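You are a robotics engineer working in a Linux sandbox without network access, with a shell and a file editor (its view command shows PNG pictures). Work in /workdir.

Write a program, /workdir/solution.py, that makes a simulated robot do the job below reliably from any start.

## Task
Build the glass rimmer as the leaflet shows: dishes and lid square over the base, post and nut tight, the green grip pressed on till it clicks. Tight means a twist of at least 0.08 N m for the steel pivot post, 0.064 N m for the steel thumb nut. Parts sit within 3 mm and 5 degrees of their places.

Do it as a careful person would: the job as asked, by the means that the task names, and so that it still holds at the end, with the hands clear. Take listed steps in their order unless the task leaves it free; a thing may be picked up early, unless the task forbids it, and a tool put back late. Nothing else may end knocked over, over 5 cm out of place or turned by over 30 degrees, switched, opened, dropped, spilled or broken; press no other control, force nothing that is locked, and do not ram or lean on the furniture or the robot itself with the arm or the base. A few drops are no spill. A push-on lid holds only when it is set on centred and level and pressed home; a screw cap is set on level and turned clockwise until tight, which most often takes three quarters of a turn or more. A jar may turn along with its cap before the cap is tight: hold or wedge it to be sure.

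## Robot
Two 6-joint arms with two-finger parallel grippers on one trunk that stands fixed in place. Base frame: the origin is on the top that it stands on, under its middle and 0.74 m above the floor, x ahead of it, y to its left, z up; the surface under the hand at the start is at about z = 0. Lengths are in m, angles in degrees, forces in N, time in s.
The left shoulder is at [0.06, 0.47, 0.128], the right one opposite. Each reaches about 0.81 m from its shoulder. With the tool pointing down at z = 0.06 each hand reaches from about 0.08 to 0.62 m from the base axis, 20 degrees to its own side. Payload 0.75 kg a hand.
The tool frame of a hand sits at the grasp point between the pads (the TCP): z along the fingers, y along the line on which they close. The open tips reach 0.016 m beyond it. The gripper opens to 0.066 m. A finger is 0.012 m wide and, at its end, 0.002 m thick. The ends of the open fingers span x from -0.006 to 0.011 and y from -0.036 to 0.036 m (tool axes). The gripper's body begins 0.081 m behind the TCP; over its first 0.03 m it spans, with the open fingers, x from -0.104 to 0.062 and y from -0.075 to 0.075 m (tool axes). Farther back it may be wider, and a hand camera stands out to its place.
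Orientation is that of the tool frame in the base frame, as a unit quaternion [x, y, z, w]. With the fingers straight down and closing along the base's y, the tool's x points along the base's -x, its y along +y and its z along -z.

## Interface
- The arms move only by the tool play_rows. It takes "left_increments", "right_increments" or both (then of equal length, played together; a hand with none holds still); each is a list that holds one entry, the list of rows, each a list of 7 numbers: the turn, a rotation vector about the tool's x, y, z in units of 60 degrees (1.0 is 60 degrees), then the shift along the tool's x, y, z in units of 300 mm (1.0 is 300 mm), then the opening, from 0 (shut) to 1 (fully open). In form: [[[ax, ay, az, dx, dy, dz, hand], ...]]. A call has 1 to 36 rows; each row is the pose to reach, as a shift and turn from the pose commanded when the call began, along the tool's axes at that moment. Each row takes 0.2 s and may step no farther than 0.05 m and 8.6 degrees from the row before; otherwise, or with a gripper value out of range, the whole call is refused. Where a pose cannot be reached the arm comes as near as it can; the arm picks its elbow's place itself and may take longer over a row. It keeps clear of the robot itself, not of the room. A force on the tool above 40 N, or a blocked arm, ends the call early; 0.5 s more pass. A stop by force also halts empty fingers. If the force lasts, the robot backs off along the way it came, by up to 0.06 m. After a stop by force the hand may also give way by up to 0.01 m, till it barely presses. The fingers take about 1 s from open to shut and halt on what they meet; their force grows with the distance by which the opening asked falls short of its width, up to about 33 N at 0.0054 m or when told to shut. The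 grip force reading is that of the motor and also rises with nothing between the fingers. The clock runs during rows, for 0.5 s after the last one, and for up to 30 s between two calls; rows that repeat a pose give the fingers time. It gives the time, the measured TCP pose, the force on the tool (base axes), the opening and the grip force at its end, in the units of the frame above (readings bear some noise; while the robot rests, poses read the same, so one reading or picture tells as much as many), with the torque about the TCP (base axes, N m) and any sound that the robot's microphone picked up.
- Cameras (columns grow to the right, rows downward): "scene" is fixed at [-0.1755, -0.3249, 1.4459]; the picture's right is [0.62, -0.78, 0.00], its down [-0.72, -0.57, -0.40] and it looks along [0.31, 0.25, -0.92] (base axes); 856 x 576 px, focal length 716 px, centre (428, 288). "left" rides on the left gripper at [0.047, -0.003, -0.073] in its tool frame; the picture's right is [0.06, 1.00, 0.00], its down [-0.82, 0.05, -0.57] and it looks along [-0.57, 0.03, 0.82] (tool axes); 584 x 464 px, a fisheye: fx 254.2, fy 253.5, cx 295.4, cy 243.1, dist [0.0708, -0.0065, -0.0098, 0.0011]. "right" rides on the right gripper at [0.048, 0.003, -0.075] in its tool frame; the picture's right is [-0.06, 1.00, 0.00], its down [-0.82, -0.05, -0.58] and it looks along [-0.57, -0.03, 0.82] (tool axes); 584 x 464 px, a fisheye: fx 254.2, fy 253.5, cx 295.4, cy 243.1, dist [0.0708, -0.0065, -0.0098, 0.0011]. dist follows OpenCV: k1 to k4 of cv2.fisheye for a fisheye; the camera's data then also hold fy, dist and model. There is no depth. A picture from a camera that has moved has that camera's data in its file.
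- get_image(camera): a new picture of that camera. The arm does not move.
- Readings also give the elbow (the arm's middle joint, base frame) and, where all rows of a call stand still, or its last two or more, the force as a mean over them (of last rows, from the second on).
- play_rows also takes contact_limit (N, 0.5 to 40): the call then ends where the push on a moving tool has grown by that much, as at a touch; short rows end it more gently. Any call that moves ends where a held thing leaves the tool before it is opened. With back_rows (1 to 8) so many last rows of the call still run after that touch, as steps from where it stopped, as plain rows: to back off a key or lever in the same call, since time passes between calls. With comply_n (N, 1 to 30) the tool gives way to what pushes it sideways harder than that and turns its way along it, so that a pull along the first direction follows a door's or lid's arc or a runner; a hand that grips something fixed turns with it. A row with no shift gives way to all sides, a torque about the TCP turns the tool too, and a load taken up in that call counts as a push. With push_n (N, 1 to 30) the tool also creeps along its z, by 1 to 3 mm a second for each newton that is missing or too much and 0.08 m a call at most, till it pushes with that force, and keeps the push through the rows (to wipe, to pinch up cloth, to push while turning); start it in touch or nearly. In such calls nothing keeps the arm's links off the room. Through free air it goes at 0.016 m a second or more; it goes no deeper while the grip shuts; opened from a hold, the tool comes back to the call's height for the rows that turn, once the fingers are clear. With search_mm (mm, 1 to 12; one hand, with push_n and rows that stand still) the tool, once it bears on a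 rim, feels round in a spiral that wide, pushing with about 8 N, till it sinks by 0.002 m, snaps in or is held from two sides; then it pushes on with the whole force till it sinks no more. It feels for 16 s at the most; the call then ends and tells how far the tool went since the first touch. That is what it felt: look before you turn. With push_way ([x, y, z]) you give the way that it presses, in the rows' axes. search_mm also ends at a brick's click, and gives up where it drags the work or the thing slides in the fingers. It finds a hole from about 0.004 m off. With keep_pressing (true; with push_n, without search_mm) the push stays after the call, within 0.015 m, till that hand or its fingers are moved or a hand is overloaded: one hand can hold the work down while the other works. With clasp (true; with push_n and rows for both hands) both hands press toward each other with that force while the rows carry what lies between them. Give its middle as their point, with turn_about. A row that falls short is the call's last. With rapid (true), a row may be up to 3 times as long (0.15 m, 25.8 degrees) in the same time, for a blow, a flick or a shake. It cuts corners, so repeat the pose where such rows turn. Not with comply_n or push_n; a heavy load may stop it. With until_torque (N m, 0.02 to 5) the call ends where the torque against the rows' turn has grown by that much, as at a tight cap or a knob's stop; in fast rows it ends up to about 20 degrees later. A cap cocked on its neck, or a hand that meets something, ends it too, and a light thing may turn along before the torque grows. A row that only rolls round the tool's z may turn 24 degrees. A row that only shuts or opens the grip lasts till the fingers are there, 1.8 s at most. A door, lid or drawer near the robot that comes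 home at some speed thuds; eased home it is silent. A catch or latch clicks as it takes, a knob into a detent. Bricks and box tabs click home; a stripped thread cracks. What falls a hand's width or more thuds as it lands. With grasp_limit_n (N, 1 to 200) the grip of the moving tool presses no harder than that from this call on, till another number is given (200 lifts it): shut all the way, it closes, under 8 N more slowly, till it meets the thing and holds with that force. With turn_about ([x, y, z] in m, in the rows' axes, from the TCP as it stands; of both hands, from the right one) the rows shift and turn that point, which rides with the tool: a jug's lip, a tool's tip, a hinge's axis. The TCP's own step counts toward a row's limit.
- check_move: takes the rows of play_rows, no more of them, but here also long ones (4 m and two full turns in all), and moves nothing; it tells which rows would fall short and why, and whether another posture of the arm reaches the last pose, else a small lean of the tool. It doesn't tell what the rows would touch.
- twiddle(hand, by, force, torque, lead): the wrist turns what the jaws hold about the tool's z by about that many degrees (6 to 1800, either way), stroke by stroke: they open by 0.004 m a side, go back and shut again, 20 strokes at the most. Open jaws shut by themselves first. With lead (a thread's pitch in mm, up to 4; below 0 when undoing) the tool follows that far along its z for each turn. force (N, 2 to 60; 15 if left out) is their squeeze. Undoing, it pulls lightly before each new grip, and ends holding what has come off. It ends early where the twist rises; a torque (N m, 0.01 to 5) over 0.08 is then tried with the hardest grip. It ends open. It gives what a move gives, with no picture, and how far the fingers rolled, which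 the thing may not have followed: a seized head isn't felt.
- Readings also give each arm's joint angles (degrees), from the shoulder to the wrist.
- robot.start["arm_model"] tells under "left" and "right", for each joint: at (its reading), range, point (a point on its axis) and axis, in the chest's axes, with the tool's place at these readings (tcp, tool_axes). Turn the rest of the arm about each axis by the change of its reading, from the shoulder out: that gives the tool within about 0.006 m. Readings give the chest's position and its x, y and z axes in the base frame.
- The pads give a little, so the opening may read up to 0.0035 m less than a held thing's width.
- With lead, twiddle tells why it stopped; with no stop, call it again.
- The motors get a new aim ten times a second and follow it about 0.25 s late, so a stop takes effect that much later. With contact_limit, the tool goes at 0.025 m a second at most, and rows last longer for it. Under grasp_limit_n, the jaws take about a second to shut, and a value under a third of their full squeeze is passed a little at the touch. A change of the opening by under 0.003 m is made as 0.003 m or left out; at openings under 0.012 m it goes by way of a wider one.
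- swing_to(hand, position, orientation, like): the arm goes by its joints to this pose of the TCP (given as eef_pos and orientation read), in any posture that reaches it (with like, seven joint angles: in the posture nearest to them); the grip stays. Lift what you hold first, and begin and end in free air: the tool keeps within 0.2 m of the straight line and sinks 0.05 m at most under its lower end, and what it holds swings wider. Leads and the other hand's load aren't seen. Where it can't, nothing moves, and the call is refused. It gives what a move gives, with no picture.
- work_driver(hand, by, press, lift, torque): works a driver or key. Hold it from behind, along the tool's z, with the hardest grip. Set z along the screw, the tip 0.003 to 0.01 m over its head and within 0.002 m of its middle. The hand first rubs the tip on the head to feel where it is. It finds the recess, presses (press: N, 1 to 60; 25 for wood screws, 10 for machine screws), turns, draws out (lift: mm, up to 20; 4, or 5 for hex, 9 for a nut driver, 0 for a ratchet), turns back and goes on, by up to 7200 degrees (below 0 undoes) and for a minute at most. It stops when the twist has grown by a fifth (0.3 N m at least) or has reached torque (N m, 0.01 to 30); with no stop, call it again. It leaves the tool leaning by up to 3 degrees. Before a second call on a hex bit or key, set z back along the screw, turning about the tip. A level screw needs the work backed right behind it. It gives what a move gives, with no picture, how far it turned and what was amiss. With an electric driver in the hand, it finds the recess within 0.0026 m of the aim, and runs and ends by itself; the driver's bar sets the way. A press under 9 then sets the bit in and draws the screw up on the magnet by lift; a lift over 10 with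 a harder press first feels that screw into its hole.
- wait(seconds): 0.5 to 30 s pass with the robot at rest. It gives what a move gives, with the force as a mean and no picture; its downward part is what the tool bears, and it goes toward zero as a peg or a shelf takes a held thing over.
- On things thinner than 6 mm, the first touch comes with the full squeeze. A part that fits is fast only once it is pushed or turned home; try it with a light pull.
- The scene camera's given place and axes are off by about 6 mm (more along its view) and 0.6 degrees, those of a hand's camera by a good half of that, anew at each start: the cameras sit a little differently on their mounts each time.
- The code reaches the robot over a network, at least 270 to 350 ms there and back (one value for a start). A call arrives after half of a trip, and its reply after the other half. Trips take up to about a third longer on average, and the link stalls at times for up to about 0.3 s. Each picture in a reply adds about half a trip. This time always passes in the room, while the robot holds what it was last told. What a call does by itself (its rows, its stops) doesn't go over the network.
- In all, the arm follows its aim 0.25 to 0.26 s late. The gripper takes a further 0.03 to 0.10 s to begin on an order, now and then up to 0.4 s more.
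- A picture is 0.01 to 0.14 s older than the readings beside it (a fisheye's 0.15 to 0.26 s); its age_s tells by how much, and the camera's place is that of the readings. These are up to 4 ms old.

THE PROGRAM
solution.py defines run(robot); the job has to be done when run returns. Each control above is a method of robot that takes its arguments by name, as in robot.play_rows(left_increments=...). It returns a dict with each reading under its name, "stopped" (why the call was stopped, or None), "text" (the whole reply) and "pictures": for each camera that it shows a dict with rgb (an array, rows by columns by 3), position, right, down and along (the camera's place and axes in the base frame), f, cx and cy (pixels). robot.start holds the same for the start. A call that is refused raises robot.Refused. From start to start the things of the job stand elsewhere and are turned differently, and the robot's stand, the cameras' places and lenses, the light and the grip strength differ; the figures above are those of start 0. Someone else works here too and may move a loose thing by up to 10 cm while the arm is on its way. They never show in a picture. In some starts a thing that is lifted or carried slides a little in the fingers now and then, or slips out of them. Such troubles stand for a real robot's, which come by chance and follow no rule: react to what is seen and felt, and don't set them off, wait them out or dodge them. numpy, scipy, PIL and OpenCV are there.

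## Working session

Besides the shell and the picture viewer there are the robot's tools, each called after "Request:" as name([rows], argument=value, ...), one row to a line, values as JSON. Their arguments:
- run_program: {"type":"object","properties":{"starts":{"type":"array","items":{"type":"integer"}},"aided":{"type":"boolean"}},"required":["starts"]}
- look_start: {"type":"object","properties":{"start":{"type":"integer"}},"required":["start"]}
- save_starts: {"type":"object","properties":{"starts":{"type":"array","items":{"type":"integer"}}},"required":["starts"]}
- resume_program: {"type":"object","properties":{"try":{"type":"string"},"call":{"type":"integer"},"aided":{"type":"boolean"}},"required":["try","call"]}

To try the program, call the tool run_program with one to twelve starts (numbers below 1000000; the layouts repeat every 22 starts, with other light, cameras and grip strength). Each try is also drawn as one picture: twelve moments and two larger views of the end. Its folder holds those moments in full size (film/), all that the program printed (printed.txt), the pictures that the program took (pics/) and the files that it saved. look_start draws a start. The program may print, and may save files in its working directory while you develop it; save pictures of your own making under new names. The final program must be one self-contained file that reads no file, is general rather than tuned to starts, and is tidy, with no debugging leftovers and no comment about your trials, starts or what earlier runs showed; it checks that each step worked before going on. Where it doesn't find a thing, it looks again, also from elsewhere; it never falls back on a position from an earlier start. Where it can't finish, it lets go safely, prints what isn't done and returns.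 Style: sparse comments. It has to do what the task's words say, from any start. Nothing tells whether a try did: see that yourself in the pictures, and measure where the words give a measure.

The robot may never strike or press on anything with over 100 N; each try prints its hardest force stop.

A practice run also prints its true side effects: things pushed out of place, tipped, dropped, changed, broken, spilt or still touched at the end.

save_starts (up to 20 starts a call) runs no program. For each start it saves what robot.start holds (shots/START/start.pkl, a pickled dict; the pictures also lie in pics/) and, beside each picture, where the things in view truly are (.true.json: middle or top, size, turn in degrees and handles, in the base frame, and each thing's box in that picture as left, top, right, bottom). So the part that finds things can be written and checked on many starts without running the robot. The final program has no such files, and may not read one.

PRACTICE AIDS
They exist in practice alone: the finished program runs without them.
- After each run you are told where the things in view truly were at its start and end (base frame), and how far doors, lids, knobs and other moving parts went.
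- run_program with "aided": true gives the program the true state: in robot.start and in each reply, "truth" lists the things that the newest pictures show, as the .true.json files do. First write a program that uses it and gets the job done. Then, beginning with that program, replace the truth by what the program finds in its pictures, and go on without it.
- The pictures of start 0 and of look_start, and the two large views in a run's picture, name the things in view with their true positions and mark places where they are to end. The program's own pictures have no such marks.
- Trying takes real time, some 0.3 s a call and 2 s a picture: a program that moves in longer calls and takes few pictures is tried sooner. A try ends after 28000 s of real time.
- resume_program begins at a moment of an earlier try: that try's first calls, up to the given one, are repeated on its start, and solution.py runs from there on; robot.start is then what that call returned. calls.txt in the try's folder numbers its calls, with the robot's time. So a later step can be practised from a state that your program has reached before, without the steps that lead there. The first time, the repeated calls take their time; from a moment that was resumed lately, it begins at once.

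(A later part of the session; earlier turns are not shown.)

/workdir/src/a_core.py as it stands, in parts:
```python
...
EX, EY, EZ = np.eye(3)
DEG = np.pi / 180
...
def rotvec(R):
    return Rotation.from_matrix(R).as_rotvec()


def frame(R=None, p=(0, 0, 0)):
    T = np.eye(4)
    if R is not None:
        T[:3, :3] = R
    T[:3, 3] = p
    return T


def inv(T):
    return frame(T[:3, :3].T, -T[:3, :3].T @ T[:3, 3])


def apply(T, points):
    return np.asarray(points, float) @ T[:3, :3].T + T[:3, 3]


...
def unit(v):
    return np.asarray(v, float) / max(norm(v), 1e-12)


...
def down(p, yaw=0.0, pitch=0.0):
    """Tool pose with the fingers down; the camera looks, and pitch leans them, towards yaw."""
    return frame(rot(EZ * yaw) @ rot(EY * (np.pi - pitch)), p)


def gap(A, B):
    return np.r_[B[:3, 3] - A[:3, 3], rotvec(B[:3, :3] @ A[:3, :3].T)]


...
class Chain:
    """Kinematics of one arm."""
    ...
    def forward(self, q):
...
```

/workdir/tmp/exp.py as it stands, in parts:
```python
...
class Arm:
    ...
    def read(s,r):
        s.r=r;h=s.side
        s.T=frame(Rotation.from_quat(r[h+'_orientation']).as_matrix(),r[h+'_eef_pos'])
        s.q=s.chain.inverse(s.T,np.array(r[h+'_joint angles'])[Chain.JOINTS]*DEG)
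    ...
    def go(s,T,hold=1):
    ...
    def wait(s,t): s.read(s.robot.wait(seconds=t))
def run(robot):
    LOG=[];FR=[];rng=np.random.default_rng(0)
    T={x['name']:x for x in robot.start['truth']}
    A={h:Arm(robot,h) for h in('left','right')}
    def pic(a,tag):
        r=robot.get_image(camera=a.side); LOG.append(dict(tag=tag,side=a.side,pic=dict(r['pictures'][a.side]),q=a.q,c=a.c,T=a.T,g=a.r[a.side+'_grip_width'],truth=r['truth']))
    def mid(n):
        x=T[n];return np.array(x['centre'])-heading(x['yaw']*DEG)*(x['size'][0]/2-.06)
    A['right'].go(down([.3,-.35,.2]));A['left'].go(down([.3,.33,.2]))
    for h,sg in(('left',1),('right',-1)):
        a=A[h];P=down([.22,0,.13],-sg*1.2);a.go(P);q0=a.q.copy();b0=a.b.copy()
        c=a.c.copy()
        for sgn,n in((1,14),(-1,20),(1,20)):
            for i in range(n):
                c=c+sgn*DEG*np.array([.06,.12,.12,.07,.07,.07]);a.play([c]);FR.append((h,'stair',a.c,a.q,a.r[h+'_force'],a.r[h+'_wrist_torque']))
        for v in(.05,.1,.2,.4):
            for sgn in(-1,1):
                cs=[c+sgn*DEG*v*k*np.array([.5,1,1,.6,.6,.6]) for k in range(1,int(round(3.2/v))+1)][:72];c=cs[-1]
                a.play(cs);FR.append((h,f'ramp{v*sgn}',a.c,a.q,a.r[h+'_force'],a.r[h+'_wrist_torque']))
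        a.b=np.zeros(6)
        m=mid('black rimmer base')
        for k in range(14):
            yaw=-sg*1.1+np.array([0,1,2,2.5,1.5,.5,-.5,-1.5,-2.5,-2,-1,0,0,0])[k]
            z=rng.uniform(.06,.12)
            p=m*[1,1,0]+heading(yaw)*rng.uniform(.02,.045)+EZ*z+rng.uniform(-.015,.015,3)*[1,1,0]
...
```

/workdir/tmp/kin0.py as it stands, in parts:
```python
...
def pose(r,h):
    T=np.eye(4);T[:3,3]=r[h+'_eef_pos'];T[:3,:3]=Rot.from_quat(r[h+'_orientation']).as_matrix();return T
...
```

```bash
cd /workdir; python3 -c "import matplotlib; print(matplotlib.__version__)"; cat > tmp/fr.py <<'E'
import pickle,numpy as np
np.set_printoptions(precision=2,suppress=True,linewidth=190)
for s in (1,23,27,9):
    st,LOG,FR=pickle.load(open(f'runs/007_start{s}/log.pkl','rb'))
    for h in('left','right'):
        S=np.degrees([f[2]-f[3] for f in FR if f[0]==h and f[1]=='stair'])
        lo,hi=S[28:34],S[48:54]
        print(s,h,'mid',(lo.mean(0)+hi.mean(0))/2,'half',(hi.mean(0)-lo.mean(0))/2,'sd',(lo.std(0)+hi.std(0))/2)
        Rr=np.degrees([f[2]-f[3] for f in FR if f[0]==h and f[1]!='stair'])
        if s in(1,27):
          for k in range(4): print('      ramp',k,'mid',(Rr[2*k+1]+Rr[2*k])/2,'half',(Rr[2*k+1]-Rr[2*k])/2)
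st,LOG,FR=pickle.load(open(f'runs/007_start1/log.pkl','rb'))
Q=np.degrees([f[3] for f in FR if f[0]=='left' and f[1]=='stair'])
for j in range(6): print(np.round((Q[13:,j]-Q[13,j])*100).astype(int))
E
python3 tmp/fr.py
```

```text
1 left mid [-0.05 -0.68  0.14  0.5  -0.18 -0.25] half [0.33 0.73 0.16 0.04 0.2  0.38] sd [0.05 0.13 0.11 0.11 0.2  0.05]
      ramp 0 mid [-0.11 -0.6  -0.08  0.51  0.11 -0.31] half [ 0.38  0.88 -0.13  0.14  0.43  0.22]
      ramp 1 mid [-0.16 -0.64 -0.15  0.66  0.04 -0.47] half [0.36 0.81 0.11 0.17 0.31 0.27]
      ramp 2 mid [-0.15 -0.6  -0.01  0.54  0.08 -0.12] half [0.31 0.59 0.53 0.11 0.02 0.22]
      ramp 3 mid [-0.18 -0.58 -0.24  0.44  0.16 -0.25] half [0.35 0.91 0.05 0.05 0.29 0.33]
1 right mid [-0.15 -0.88 -0.59  1.1   0.1  -0.33] half [0.37 0.78 0.03 0.03 0.24 0.2 ] sd [0.07 0.1  0.11 0.07 0.16 0.11]
      ramp 0 mid [-0.14 -1.02 -0.44  1.01  0.22 -0.32] half [0.34 0.75 0.15 0.13 0.27 0.1 ]
      ramp 1 mid [-0.19 -0.98 -0.5   1.1   0.18 -0.25] half [0.39 0.91 0.01 0.04 0.33 0.02]
      ramp 2 mid [-0.11 -0.92 -0.55  1.01  0.24 -0.33] half [0.28 0.72 0.46 0.2  0.09 0.06]
      ramp 3 mid [-0.27 -0.97 -0.58  1.14  0.28 -0.42] half [0.38 0.8  0.18 0.16 0.24 0.08]
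23 left mid [-0.04 -0.49 -0.15  0.74 -0.02 -0.04] half [0.34 0.79 0.06 0.08 0.33 0.24] sd [0.05 0.09 0.18 0.07 0.12 0.09]
23 right mid [-0.05 -0.99 -0.3   1.13  0.13 -0.26] half [0.44 0.78 0.08 0.03 0.23 0.17] sd [0.07 0.06 0.11 0.08 0.17 0.1 ]
27 left mid [-0.04 -0.35 -0.04  0.39 -0.04 -0.23] half [ 0.32  0.89 -0.17  0.13  0.29  0.21] sd [0.06 0.15 0.12 0.05 0.24 0.08]
      ramp 0 mid [-0.08 -0.65  0.21  0.5  -0.12 -0.2 ] half [ 0.23  0.67  0.19  0.1   0.07 -0.01]
      ramp 1 mid [-0.07 -0.55 -0.03  0.45  0.12 -0.27] half [ 0.36  0.61  0.22  0.02 -0.2   0.21]
      ramp 2 mid [-0.19 -0.62 -0.06  0.46 -0.14 -0.48] half [ 0.29  0.55  0.72  0.13 -0.08  0.2 ]
      ramp 3 mid [-0.07 -0.64  0.01  0.38  0.08 -0.24] half [ 0.32  0.62  0.49  0.04 -0.06  0.29]
27 right mid [-0.09 -0.32  0.07  0.15 -0.15  0.03] half [0.2  0.72 0.24 0.24 0.18 0.21] sd [0.06 0.09 0.2  0.1  0.15 0.13]
      ramp 0 mid [-0.06 -0.41 -0.05  0.32  0.02  0.12] half [0.24 0.63 0.34 0.09 0.12 0.28]
      ramp 1 mid [-0.01 -0.45  0.04  0.15 -0.17  0.06] half [0.28 0.84 0.2  0.11 0.17 0.45]
      ramp 2 mid [-0.03 -0.5   0.13  0.25 -0.16  0.03] half [ 0.26  0.76  0.51  0.06 -0.02  0.18]
      ramp 3 mid [-0.26 -0.13 -0.53  0.37  0.27 -0.32] half [ 0.31  0.82  0.36 -0.01  0.19  0.45]
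9 left mid [-0.08 -0.51  0.07  0.49 -0.16 -0.09] half [0.35 0.69 0.14 0.11 0.21 0.31] sd [0.06 0.12 0.09 0.06 0.15 0.09]
9 right mid [-0.1  -0.14 -0.25  0.53  0.09 -0.17] half [0.25 0.77 0.19 0.02 0.17 0.3 ] sd [0.04 0.13 0.09 0.07 0.23 0.09]
[  0   1   2   3   4   1   4   0   2   1  -1   0  -9 -14 -23 -31 -31 -31 -39 -41 -43 -53 -53 -52 -52 -49 -51 -50 -54 -54 -50 -50 -47 -37 -32 -22 -19 -16 -12  -9   0]
[   0    4   15   17   14   15   20    9   11   11    4   -8  -19  -39  -44  -45  -84  -75  -82  -85  -84  -94 -103 -116 -116 -104 -111 -116 -117 -105 -113 -111 -117 -104  -92  -68  -43
  -43  -55  -37   -8]
[   0   14   -5  -16  -23  -26  -49  -33  -41  -47  -55  -50  -66  -75 -123 -132 -121 -170 -164 -169 -215 -225 -189 -168 -169 -188 -145 -135 -111 -129 -112 -105  -68  -71  -40  -51  -39
  -26    3    8   21]
[   0    3   -6   -9  -16   -7   -7   -1  -47  -48  -43  -48  -37  -72  -68  -68  -99 -101  -97 -120 -124 -113 -110  -85  -90  -85  -85  -74  -67  -55  -53  -51  -46  -55  -52  -49    2
    2    2    5   11]
[   0   23   37    5    7    2   21  -33  -49  -44  -61  -78  -75  -91  -70  -61 -111  -54  -85  -89  -69  -72 -116 -127  -95  -63  -99  -69  -82  -42  -67  -35  -41  -44  -46  -18   -7
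  -21  -37  -19   22]
[  0  10   3   4   6 -14 -10 -15  -9 -19 -21 -20 -30 -31 -49 -58 -54 -54 -79 -78 -80 -91 -91 -93 -83 -90 -92 -83 -87 -88 -85 -94 -92 -81 -67 -51 -44 -41 -38 -35 -17]Traceback (most recent call last):
  File "<string>", line 1, in <module>
    import matplotlib; print(matplotlib.__version__)
    ^^^^^^^^^^^^^^^^^
ModuleNotFoundError: No module named 'matplotlib'
```

```bash
cd /workdir; cat > tmp/fr2.py <<'E'
import pickle,numpy as np,sys
sys.path.insert(0,'src')
from a_core import *
np.set_printoptions(precision=2,suppress=True,linewidth=190)
st,LOG,FR=pickle.load(open(f'runs/007_start1/log.pkl','rb'))
ch=Chain(st,'left')
F=[f for f in FR if f[0]=='left' and f[1]=='stair']
for a,b in zip(F[20:44],F[21:45]):
    dc=gap(ch.forward(a[2])[0],ch.forward(b[2])[0]);dq=gap(ch.forward(a[3])[0],ch.forward(b[3])[0])
    print(dc[:3]*1e3,dc[3:]/DEG,'|',dq[:3]*1e3,dq[3:]/DEG,(b[3]-a[3])/DEG,b[4],b[5])
E
python3 tmp/fr2.py; head -c 600 runs/007_start1/calls.txt | tail -3; ls runs/007_start1
```

```text
[ 0.95 -0.47  1.63] [-0.27 -0.16 -0.02] | [ 1.7 -0.4  0.2] [-0.07 -0.51 -0.01] [ 0.01  0.02 -0.09 -0.46 -0.16  0.07] [1.9, -5.1, -1.8] [0.09, 0.09, 0.14]
[ 0.95 -0.46  1.64] [-0.27 -0.16 -0.02] | [ 0.1 -0.   0.3] [-0.    0.   -0.09] [-0.01 -0.   -0.05 -0.    0.05 -0.1 ] [0.5, -0.6, -3.3] [0.02, -0.01, 0.03]
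[ 0.95 -0.46  1.64] [-0.27 -0.16 -0.02] | [ 0.3 -0.9  1. ] [-0.32 -0.06  0.  ] [-0.02 -0.07 -0.08  0.04 -0.17 -0.02] [1.5, -8.7, -1.5] [0.1, -0.02, 0.11]
[ 0.95 -0.45  1.65] [-0.27 -0.16 -0.02] | [ 0.2 -0.4  0.8] [-0.22 -0.13 -0.  ] [ 0.01 -0.12  0.04 -0.05 -0.17  0.02] [0.6, -4.0, -4.6] [-0.11, -0.11, 0.07]
[ 0.95 -0.44  1.65] [-0.27 -0.17 -0.02] | [ 0.6 -0.4  1.7] [-0.25  0.03  0.  ] [-0.1  -0.1  -0.16  0.11  0.03 -0.11] [0.5, -6.4, -2.2] [0.14, -0.02, 0.13]
[ 0.95 -0.43  1.66] [-0.27 -0.17 -0.02] | [ 1.8 -0.4  2.2] [-0.32 -0.47 -0.  ] [-0.04 -0.21 -0.08 -0.35 -0.16 -0.  ] [1.1, -3.5, -3.8] [-0.05, 0.02, 0.07]
[ 0.95 -0.43  1.67] [-0.27 -0.17 -0.02] | [ 1.  -1.   2.9] [-0.32 -0.06 -0.09] [-0.09 -0.05 -0.48  0.04  0.21 -0.19] [1.8, -9.7, -1.6] [0.1, 0.0, 0.12]
[ 0.95 -0.42  1.67] [-0.27 -0.17 -0.02] | [0.7 0.2 0.5] [0. 0. 0.] [-0.08 -0.01 -0.09 -0.    0.09 -0.08] [0.1, -0.3, -3.6] [-0.07, -0.09, 0.08]
[ 0.95 -0.41  1.68] [-0.27 -0.17 -0.02] | [ 1.4 -0.9  2.8] [-0.64 -0.53 -0.  ] [ 0.   -0.39  0.11 -0.3  -0.5   0.03] [2.9, -8.1, -1.8] [-0.03, 0.03, 0.11]
[ 0.95 -0.41  1.68] [-0.27 -0.17 -0.02] | [ 0.1 -0.   1.8] [0.16 0.03 0.  ] [-0.    0.09 -0.5  -0.02  0.57 -0.  ] [-2.3, 0.9, -4.1] [-0.12, 0.02, 0.12]
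[ 0.95 -0.4   1.69] [-0.27 -0.17 -0.02] | [ 0.8 -0.6  0.3] [-0.32 -0.06 -0.16] [-0.08 -0.07  0.06  0.04 -0.31 -0.25] [0.5, -3.3, -3.3] [0.04, -0.04, 0.12]
[ 0.94 -0.39  1.69] [-0.27 -0.17 -0.02] | [1.  0.  0.5] [-0.03 -0.25 -0.  ] [-0.02 -0.03 -0.05 -0.23 -0.04  0.01] [1.2, -3.0, -4.2] [0.11, 0.07, 0.12]
[ 0.94 -0.38  1.7 ] [-0.27 -0.17 -0.01] | [ 0.7 -1.   2.3] [-0.22 -0.12 -0.  ] [-0.02  0.02 -0.47 -0.05  0.2  -0.02] [0.8, -4.2, -3.5] [0.02, -0.04, 0.1]
[-0.94  0.38 -1.7 ] [0.27 0.17 0.01] | [ 0.6 -0.3  1.4] [-0.25  0.03 -0.  ] [-0.1  -0.1  -0.1   0.12 -0.03 -0.11] [3.3, -9.8, -1.2] [0.06, -0.01, 0.09]
[-0.94  0.39 -1.69] [0.27 0.17 0.02] | [-0.1 -0.1 -1.1] [-0.16 -0.03 -0.  ] [ 0.01 -0.09  0.36  0.02 -0.43  0.01] [4.2, -15.9, 1.5] [0.14, 0.03, 0.07]
[-0.95  0.4  -1.69] [0.27 0.17 0.02] | [-1.   0.1  0.1] [-0.12  0.22 -0.  ] [ 0.   -0.13  0.2   0.25 -0.11 -0.02] [2.9, -10.7, -0.1] [0.0, -0.06, 0.11]
[-0.95  0.41 -1.68] [0.27 0.17 0.02] | [-0.2  1.1  0. ] [0.32 0.06 0.1 ] [-0.    0.   -0.01 -0.05  0.32  0.1 ] [2.9, -8.4, 1.1] [-0.01, 0.05, 0.03]
[-0.95  0.41 -1.68] [0.27 0.17 0.02] | [-0.5  0.2 -0.1] [ 0.22  0.12 -0.09] [ 0.03  0.12 -0.19  0.05  0.32 -0.07] [0.8, -4.3, -0.5] [-0.09, -0.09, 0.06]
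[-0.95  0.42 -1.67] [0.27 0.17 0.02] | [-0.   0.5 -1.6] [ 0.  0. -0.] [-0.02 -0.07  0.43  0.   -0.35 -0.02] [2.6, -9.1, 3.0] [0.18, -0.02, 0.02]
[-0.95  0.43 -1.67] [0.27 0.17 0.02] | [-0.9  1.2 -0.1] [0.29 0.22 0.09] [ 0.01 -0.05  0.1   0.12  0.29  0.09] [3.1, -5.5, 1.0] [0.02, -0.04, -0.01]
[-0.95  0.43 -1.66] [0.27 0.17 0.02] | [-0.1  0.5 -1.1] [0.06 0.09 0.  ] [-0.04 -0.02  0.24  0.07 -0.13 -0.04] [2.4, -7.9, 2.2] [0.12, -0.01, 0.0]
[-0.95  0.44 -1.65] [0.27 0.17 0.02] | [-0.6  0.5 -0.1] [ 0.29  0.22 -0.  ] [ 0.    0.12 -0.18  0.12  0.4  -0.01] [1.8, -3.7, 2.0] [0.14, -0.04, -0.05]
[-0.95  0.45 -1.65] [0.27 0.16 0.02] | [-0.3 -0.3 -0.2] [-0.16 -0.03  0.  ] [ 0.03 -0.08  0.17  0.02 -0.25  0.03] [0.3, 1.2, 0.8] [-0.06, -0.09, -0.05]
[-0.95  0.46 -1.64] [0.27 0.16 0.02] | [-0.6  1.3 -0.5] [ 0.38  0.15 -0.1 ] [ 0.01  0.02  0.07  0.02  0.32 -0.09] [-1.1, 4.4, 0.6] [-0.07, -0.09, -0.09]
29 35.4 s play_rows
30 36.6 s play_rows
31 37.7 s placalls.txt
film
film.png
log.pkl
pics
printed.txt
solution.py
```

```bash
cd /workdir; python3 - <<'E'
s=open('/workdir/tmp/exp.py').read()
s=s[:s.index('def run(robot)')]
s+='''
def run(robot):
    A={h:Arm(robot,h) for h in('left','right')};FR=[]
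    A['right'].go(down([.45,-.2,.15],.6));A['left'].go(down([.42,.13,.15],-.7))
    for js in((0,3),(1,4),(2,5)):
        for sgn,n in((1,16),(-1,26),(1,26)):
            for i in range(n):
                kw={}
                for h,j in zip(A,js):
                    a=A[h];c=a.c.copy();c[j]+=sgn*DEG*[.05,.11,.1,.06,.06,.06][j]
                    T=a.chain.forward(c)[0];D=inv(a.C)@T;a.C=T;a.c=c
                    kw[h+'_increments']=[[[float(x) for x in(*(rotvec(D[:3,:3])/DEG/60),*(D[:3,3]/.3),1)]]]
                r=robot.play_rows(**kw)
                for h,j in zip(A,js):
                    a=A[h];a.read(r);FR.append((h,j,a.c,a.q,r[h+'_joint angles'],r[h+'_force'],r[h+'_wrist_torque']))
    pickle.dump(FR,open('log.pkl','wb'))
'''
open('/workdir/tmp/exp2.py','w').write(s)
E
cat src/a_core.py tmp/exp2.py > solution.py
```

```text
(no output)
```

Request:
run_program(starts=[5])

```text
start 5: the program ran to its end; ended at 218 s after 206 calls; force stops 0; side effects: none; picture: runs/008_start5/film.png
truly, at the start (base frame, m): black rimmer base middle [0.207, 0.002, 0.013], turned 35.0 degrees; yellow sponge ring middle [0.494, -0.464, 0.018], turned 141.0 degrees; white salt dish middle [0.244, -0.259, 0.02], turned 143.0 degrees; brass spacer middle [0.368, 0.263, 0.015], turned -92.0 degrees; pink sugar dish middle [0.426, 0.385, 0.02], turned -90.0 degrees; brass spacer middle [0.265, 0.211, 0.015], turned -69.0 degrees; red spice dish middle [0.27, 0.385, 0.02], turned -90.0 degrees; brass spacer middle [0.187, 0.226, 0.012], turned 72.0 degrees; black rimmer lid middle [0.499, -0.22, 0.022], turned 109.0 degrees; steel pivot post middle [0.327, -0.423, 0.062], turned 174.0 degrees; steel thumb nut middle [0.425, 0.24, 0.018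], turned -30.0 degrees; green lid grip middle [0.24, -0.441, 0.019], turned 92.0 degrees; left rimmer board middle [0.348, 0.328, 0.005], turned -90.0 degrees; right rimmer board middle [0.377, -0.333, 0.011], turned -96.0 degrees; rimmer leaflet middle [0.616, 0.383, 0.133], turned -90.0 degrees
truly, at the end (base frame, m): black rimmer base middle [0.207, 0.002, 0.013], turned 35.0 degrees; yellow sponge ring middle [0.494, -0.464, 0.018], turned 141.0 degrees; white salt dish middle [0.244, -0.259, 0.02], turned 143.0 degrees; brass spacer middle [0.368, 0.263, 0.015], turned -92.0 degrees; pink sugar dish middle [0.426, 0.385, 0.02], turned -90.0 degrees; brass spacer middle [0.265, 0.211, 0.015], turned -69.0 degrees; red spice dish middle [0.27, 0.385, 0.02], turned -90.0 degrees; brass spacer middle [0.187, 0.226, 0.012], turned 72.0 degrees; black rimmer lid middle [0.499, -0.22, 0.022], turned 109.0 degrees; steel pivot post middle [0.327, -0.423, 0.062], turned 174.0 degrees; steel thumb nut middle [0.425, 0.24, 0.018], turned -30.0 degrees; green lid grip middle [0.24, -0.441, 0.019], turned 92.0 degrees; right rimmer board middle [0.377, -0.333, 0.011], turned -96.0 degrees; left rimmer board middle [0.348, 0.328, 0.005], turned -90.0 degrees; rimmer leaflet middle [0.616, 0.383, 0.133], turned -90.0 degrees
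```

```bash
cd /workdir; cat > tmp/plot.py <<'E'
import cv2,numpy as np
COL=[(200,0,0),(0,140,0),(0,0,220),(0,160,200),(180,0,180),(160,160,0),(0,0,0)]
def panel(series,title='',w=420,h=260,dots=False):
    im=np.full((h,w,3),255,np.uint8)
    xs=np.concatenate([s[0] for s in series]);ys=np.concatenate([s[1] for s in series])
    x0,x1,y0,y1=xs.min(),xs.max()+1e-9,ys.min(),ys.max()+1e-9
    for i,(x,y) in enumerate(series):
        p=np.c_[40+(np.array(x)-x0)/(x1-x0)*(w-50),h-15-(np.array(y)-y0)/(y1-y0)*(h-35)].astype(np.int32)
        if not dots: cv2.polylines(im,[p],False,COL[i%7],1,cv2.LINE_AA)
        for q in p: cv2.circle(im,tuple(map(int,q)),2 if dots else 1,COL[i%7],-1)
    cv2.putText(im,f'{title} x {x0:.2f}..{x1:.2f}',(60,12),0,.4,(0,0,0));cv2.putText(im,f'{y1:.2f}',(0,24),0,.4,(0,0,0));cv2.putText(im,f'{y0:.2f}',(0,h-12),0,.4,(0,0,0))
    return im
def grid(ims,cols,out):
    ims=list(ims)
    while len(ims)%cols: ims.append(ims[0]*0)
    cv2.imwrite(out,np.vstack([np.hstack(ims[i:i+cols]) for i in range(0,len(ims),cols)]))
E
python3 - <<'E'
import sys,pickle,numpy as np
sys.path.insert(0,'/workdir/tmp')
from plot import *
FR=pickle.load(open('/workdir/runs/008_start5/log.pkl','rb'))
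ims=[]
for j in range(6):
    F=[f for f in FR if f[1]==j];c=np.degrees([f[2] for f in F]);q=np.degrees([f[3] for f in F]);n=np.arange(len(F))
    jr=np.array([f[4] for f in F])[:,[0,1,3,4,5,6]]
    ims.append(panel([(n,q[:,k]-q[0,k]) for k in range(6)]+[(n,c[:,j]-q[0,j])],f'joint {j}'))
    print(j,np.round(np.std(jr-q,0),2))
grid(ims,3,'/workdir/tmp/a.png')
E
```

```text
0 [0.03 0.05 0.07 0.07 0.08 0.06]
1 [0.04 0.06 0.09 0.05 0.08 0.03]
2 [0.02 0.05 0.09 0.05 0.09 0.07]
3 [0.04 0.04 0.07 0.04 0.06 0.05]
4 [0.03 0.05 0.07 0.04 0.06 0.04]
5 [0.03 0.05 0.06 0.04 0.06 0.07]
```

View /workdir/tmp/a.png

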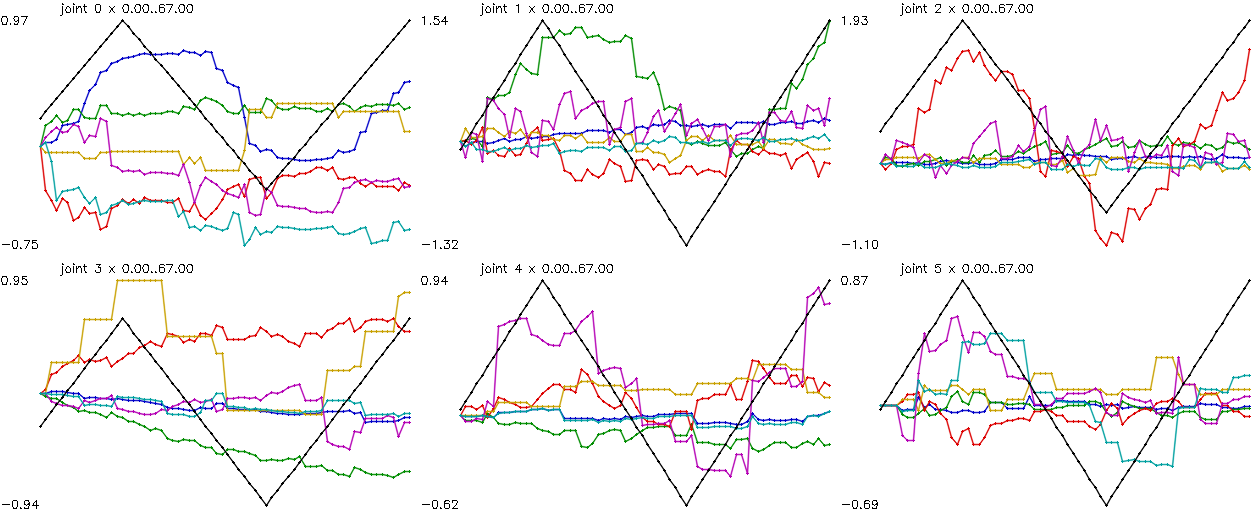

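```bash
cd /workdir
cat > src/b_vision.py <<'E'


# ---------------------------------------------------------------- pictures

class Shot:
    """A fisheye picture. pose is the camera's place; hidden marks pixels that show no scene."""

    def __init__(self, picture):
        self.rgb = np.asarray(picture["rgb"])
        axes = np.array([picture[k] for k in ("right", "down", "along")], float).T
        self.pose = frame(Rotation.from_matrix(axes).as_matrix(), picture["position"])
        self.focal = np.array([picture["f"], picture.get("fy", picture["f"])], float)
        self.centre = np.array([picture["cx"], picture["cy"]], float) - 0.5
        self.dist = np.array(picture["dist"], float) if picture.get("model") == "fisheye" else None
        self.size = np.array(self.rgb.shape[1::-1])
        self.tone = np.sqrt(self.rgb.astype(np.float32) + 6) * 16
        self.hidden = np.zeros(self.rgb.shape[:2], np.uint8)
        self.layers = {}

    def bend(self, angle):
        a2, k = angle * angle, self.dist
        return angle * (1 + a2 * (k[0] + a2 * (k[1] + a2 * (k[2] + a2 * k[3]))))

    def pixels(self, local):
        if self.dist is None:
            return local[..., :2] / np.maximum(local[..., 2:], 1e-6) * self.focal + self.centre
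        r = np.maximum(np.hypot(local[..., 0], local[..., 1]), 1e-9)
        angle = np.minimum(np.arctan2(r, local[..., 2]), 1.5)
        return local[..., :2] * (self.bend(angle) / r)[..., None] * self.focal + self.centre

    def project(self, points):
        return self.pixels(apply(inv(self.pose), points))

    def rays(self, uv):
        m = (np.asarray(uv, float) - self.centre) / self.focal
        r = np.maximum(np.hypot(m[..., 0], m[..., 1]), 1e-9)
        table = np.linspace(0, 1.5, 600)
        angle = np.arctan(r) if self.dist is None else np.interp(r, self.bend(table), table)
        local = np.concatenate([m * (np.sin(angle) / r)[..., None], np.cos(angle)[..., None]], -1)
        return local @ self.pose[:3, :3].T

    def on_level(self, uv, z):
        d, eye = self.rays(uv), self.pose[:3, 3]
        return eye + d * ((z - eye[2]) / np.minimum(d[..., 2], -1e-3))[..., None]

    def sees(self, uv):
        ij = np.rint(uv).astype(int)
        inside = ((ij >= 2) & (ij < self.size - 2)).all(-1)
        ij = np.clip(ij, 0, self.size - 1)
        return inside & (self.hidden[ij[..., 1], ij[..., 0]] == 0)

    def smooth(self, sigma):
        if sigma not in self.layers:
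            self.layers[sigma] = cv2.GaussianBlur(self.tone, (0, 0), sigma)
        return self.layers[sigma]


def sample(image, uv):
    uv = np.asarray(uv, np.float32)
    flat = uv.reshape(-1, 2)
    padded = np.zeros((-(-len(flat) // 1024) * 1024, 2), np.float32)
    padded[:len(flat)] = flat
    out = cv2.remap(image, padded.reshape(-1, 1024, 2), None, cv2.INTER_LINEAR, borderMode=cv2.BORDER_REPLICATE)
    return out.reshape(len(padded), -1)[:len(flat)].reshape(uv.shape[:-1] + image.shape[2:])
E
cat > tmp/ortho.py <<'E'
import pickle,sys
sys.path.insert(0,'/workdir/tmp')
exec(open('/workdir/src/a_core.py').read()+open('/workdir/src/b_vision.py').read())
from plot import *
def pin(shot,target,fov,n=600,up=EZ):
    eye=shot.pose[:3,3];z=unit(np.array(target)-eye);x=unit(np.cross(z,up));y=np.cross(z,x)
    t=np.linspace(-1,1,n)*np.tan(fov*DEG/2);U,V=np.meshgrid(t,t)
    P=eye+z+U[...,None]*x+V[...,None]*y
    return cv2.remap(shot.rgb[...,::-1].copy(),shot.project(P).astype(np.float32),None,cv2.INTER_CUBIC)
def bright(im,g=.6): return (255*(im/255.)**g).astype(np.uint8)
E
python3 - <<'E'
exec(open('/workdir/tmp/ortho.py').read())
L=dict(pickle.load(open('/workdir/runs/004_start1/log.pkl','rb')))
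S=lambda t:Shot(list(L[t]['pictures'].values())[0])
def at(s,uv,z): return s.on_level(np.array([583-uv[0]/1.5,463-uv[1]/1.5]),z)
ims=[]
for t,uv,z,f in(('base1',(450,440),0,32),('small',(440,410),0,42),('post1',(487,345),0,42),('lid1',(500,430),0,50),('lid0',(590,430),0,26),('salt',(500,510),0,30)):
    s=S(t);d=s.rays(np.array([583-uv[0]/1.5,463-uv[1]/1.5]))
    ims.append(bright(pin(s,s.pose[:3,3]+d,f,500),.7))
grid(ims,3,'/workdir/tmp/a.png')
E
```

```text
(no output)
```

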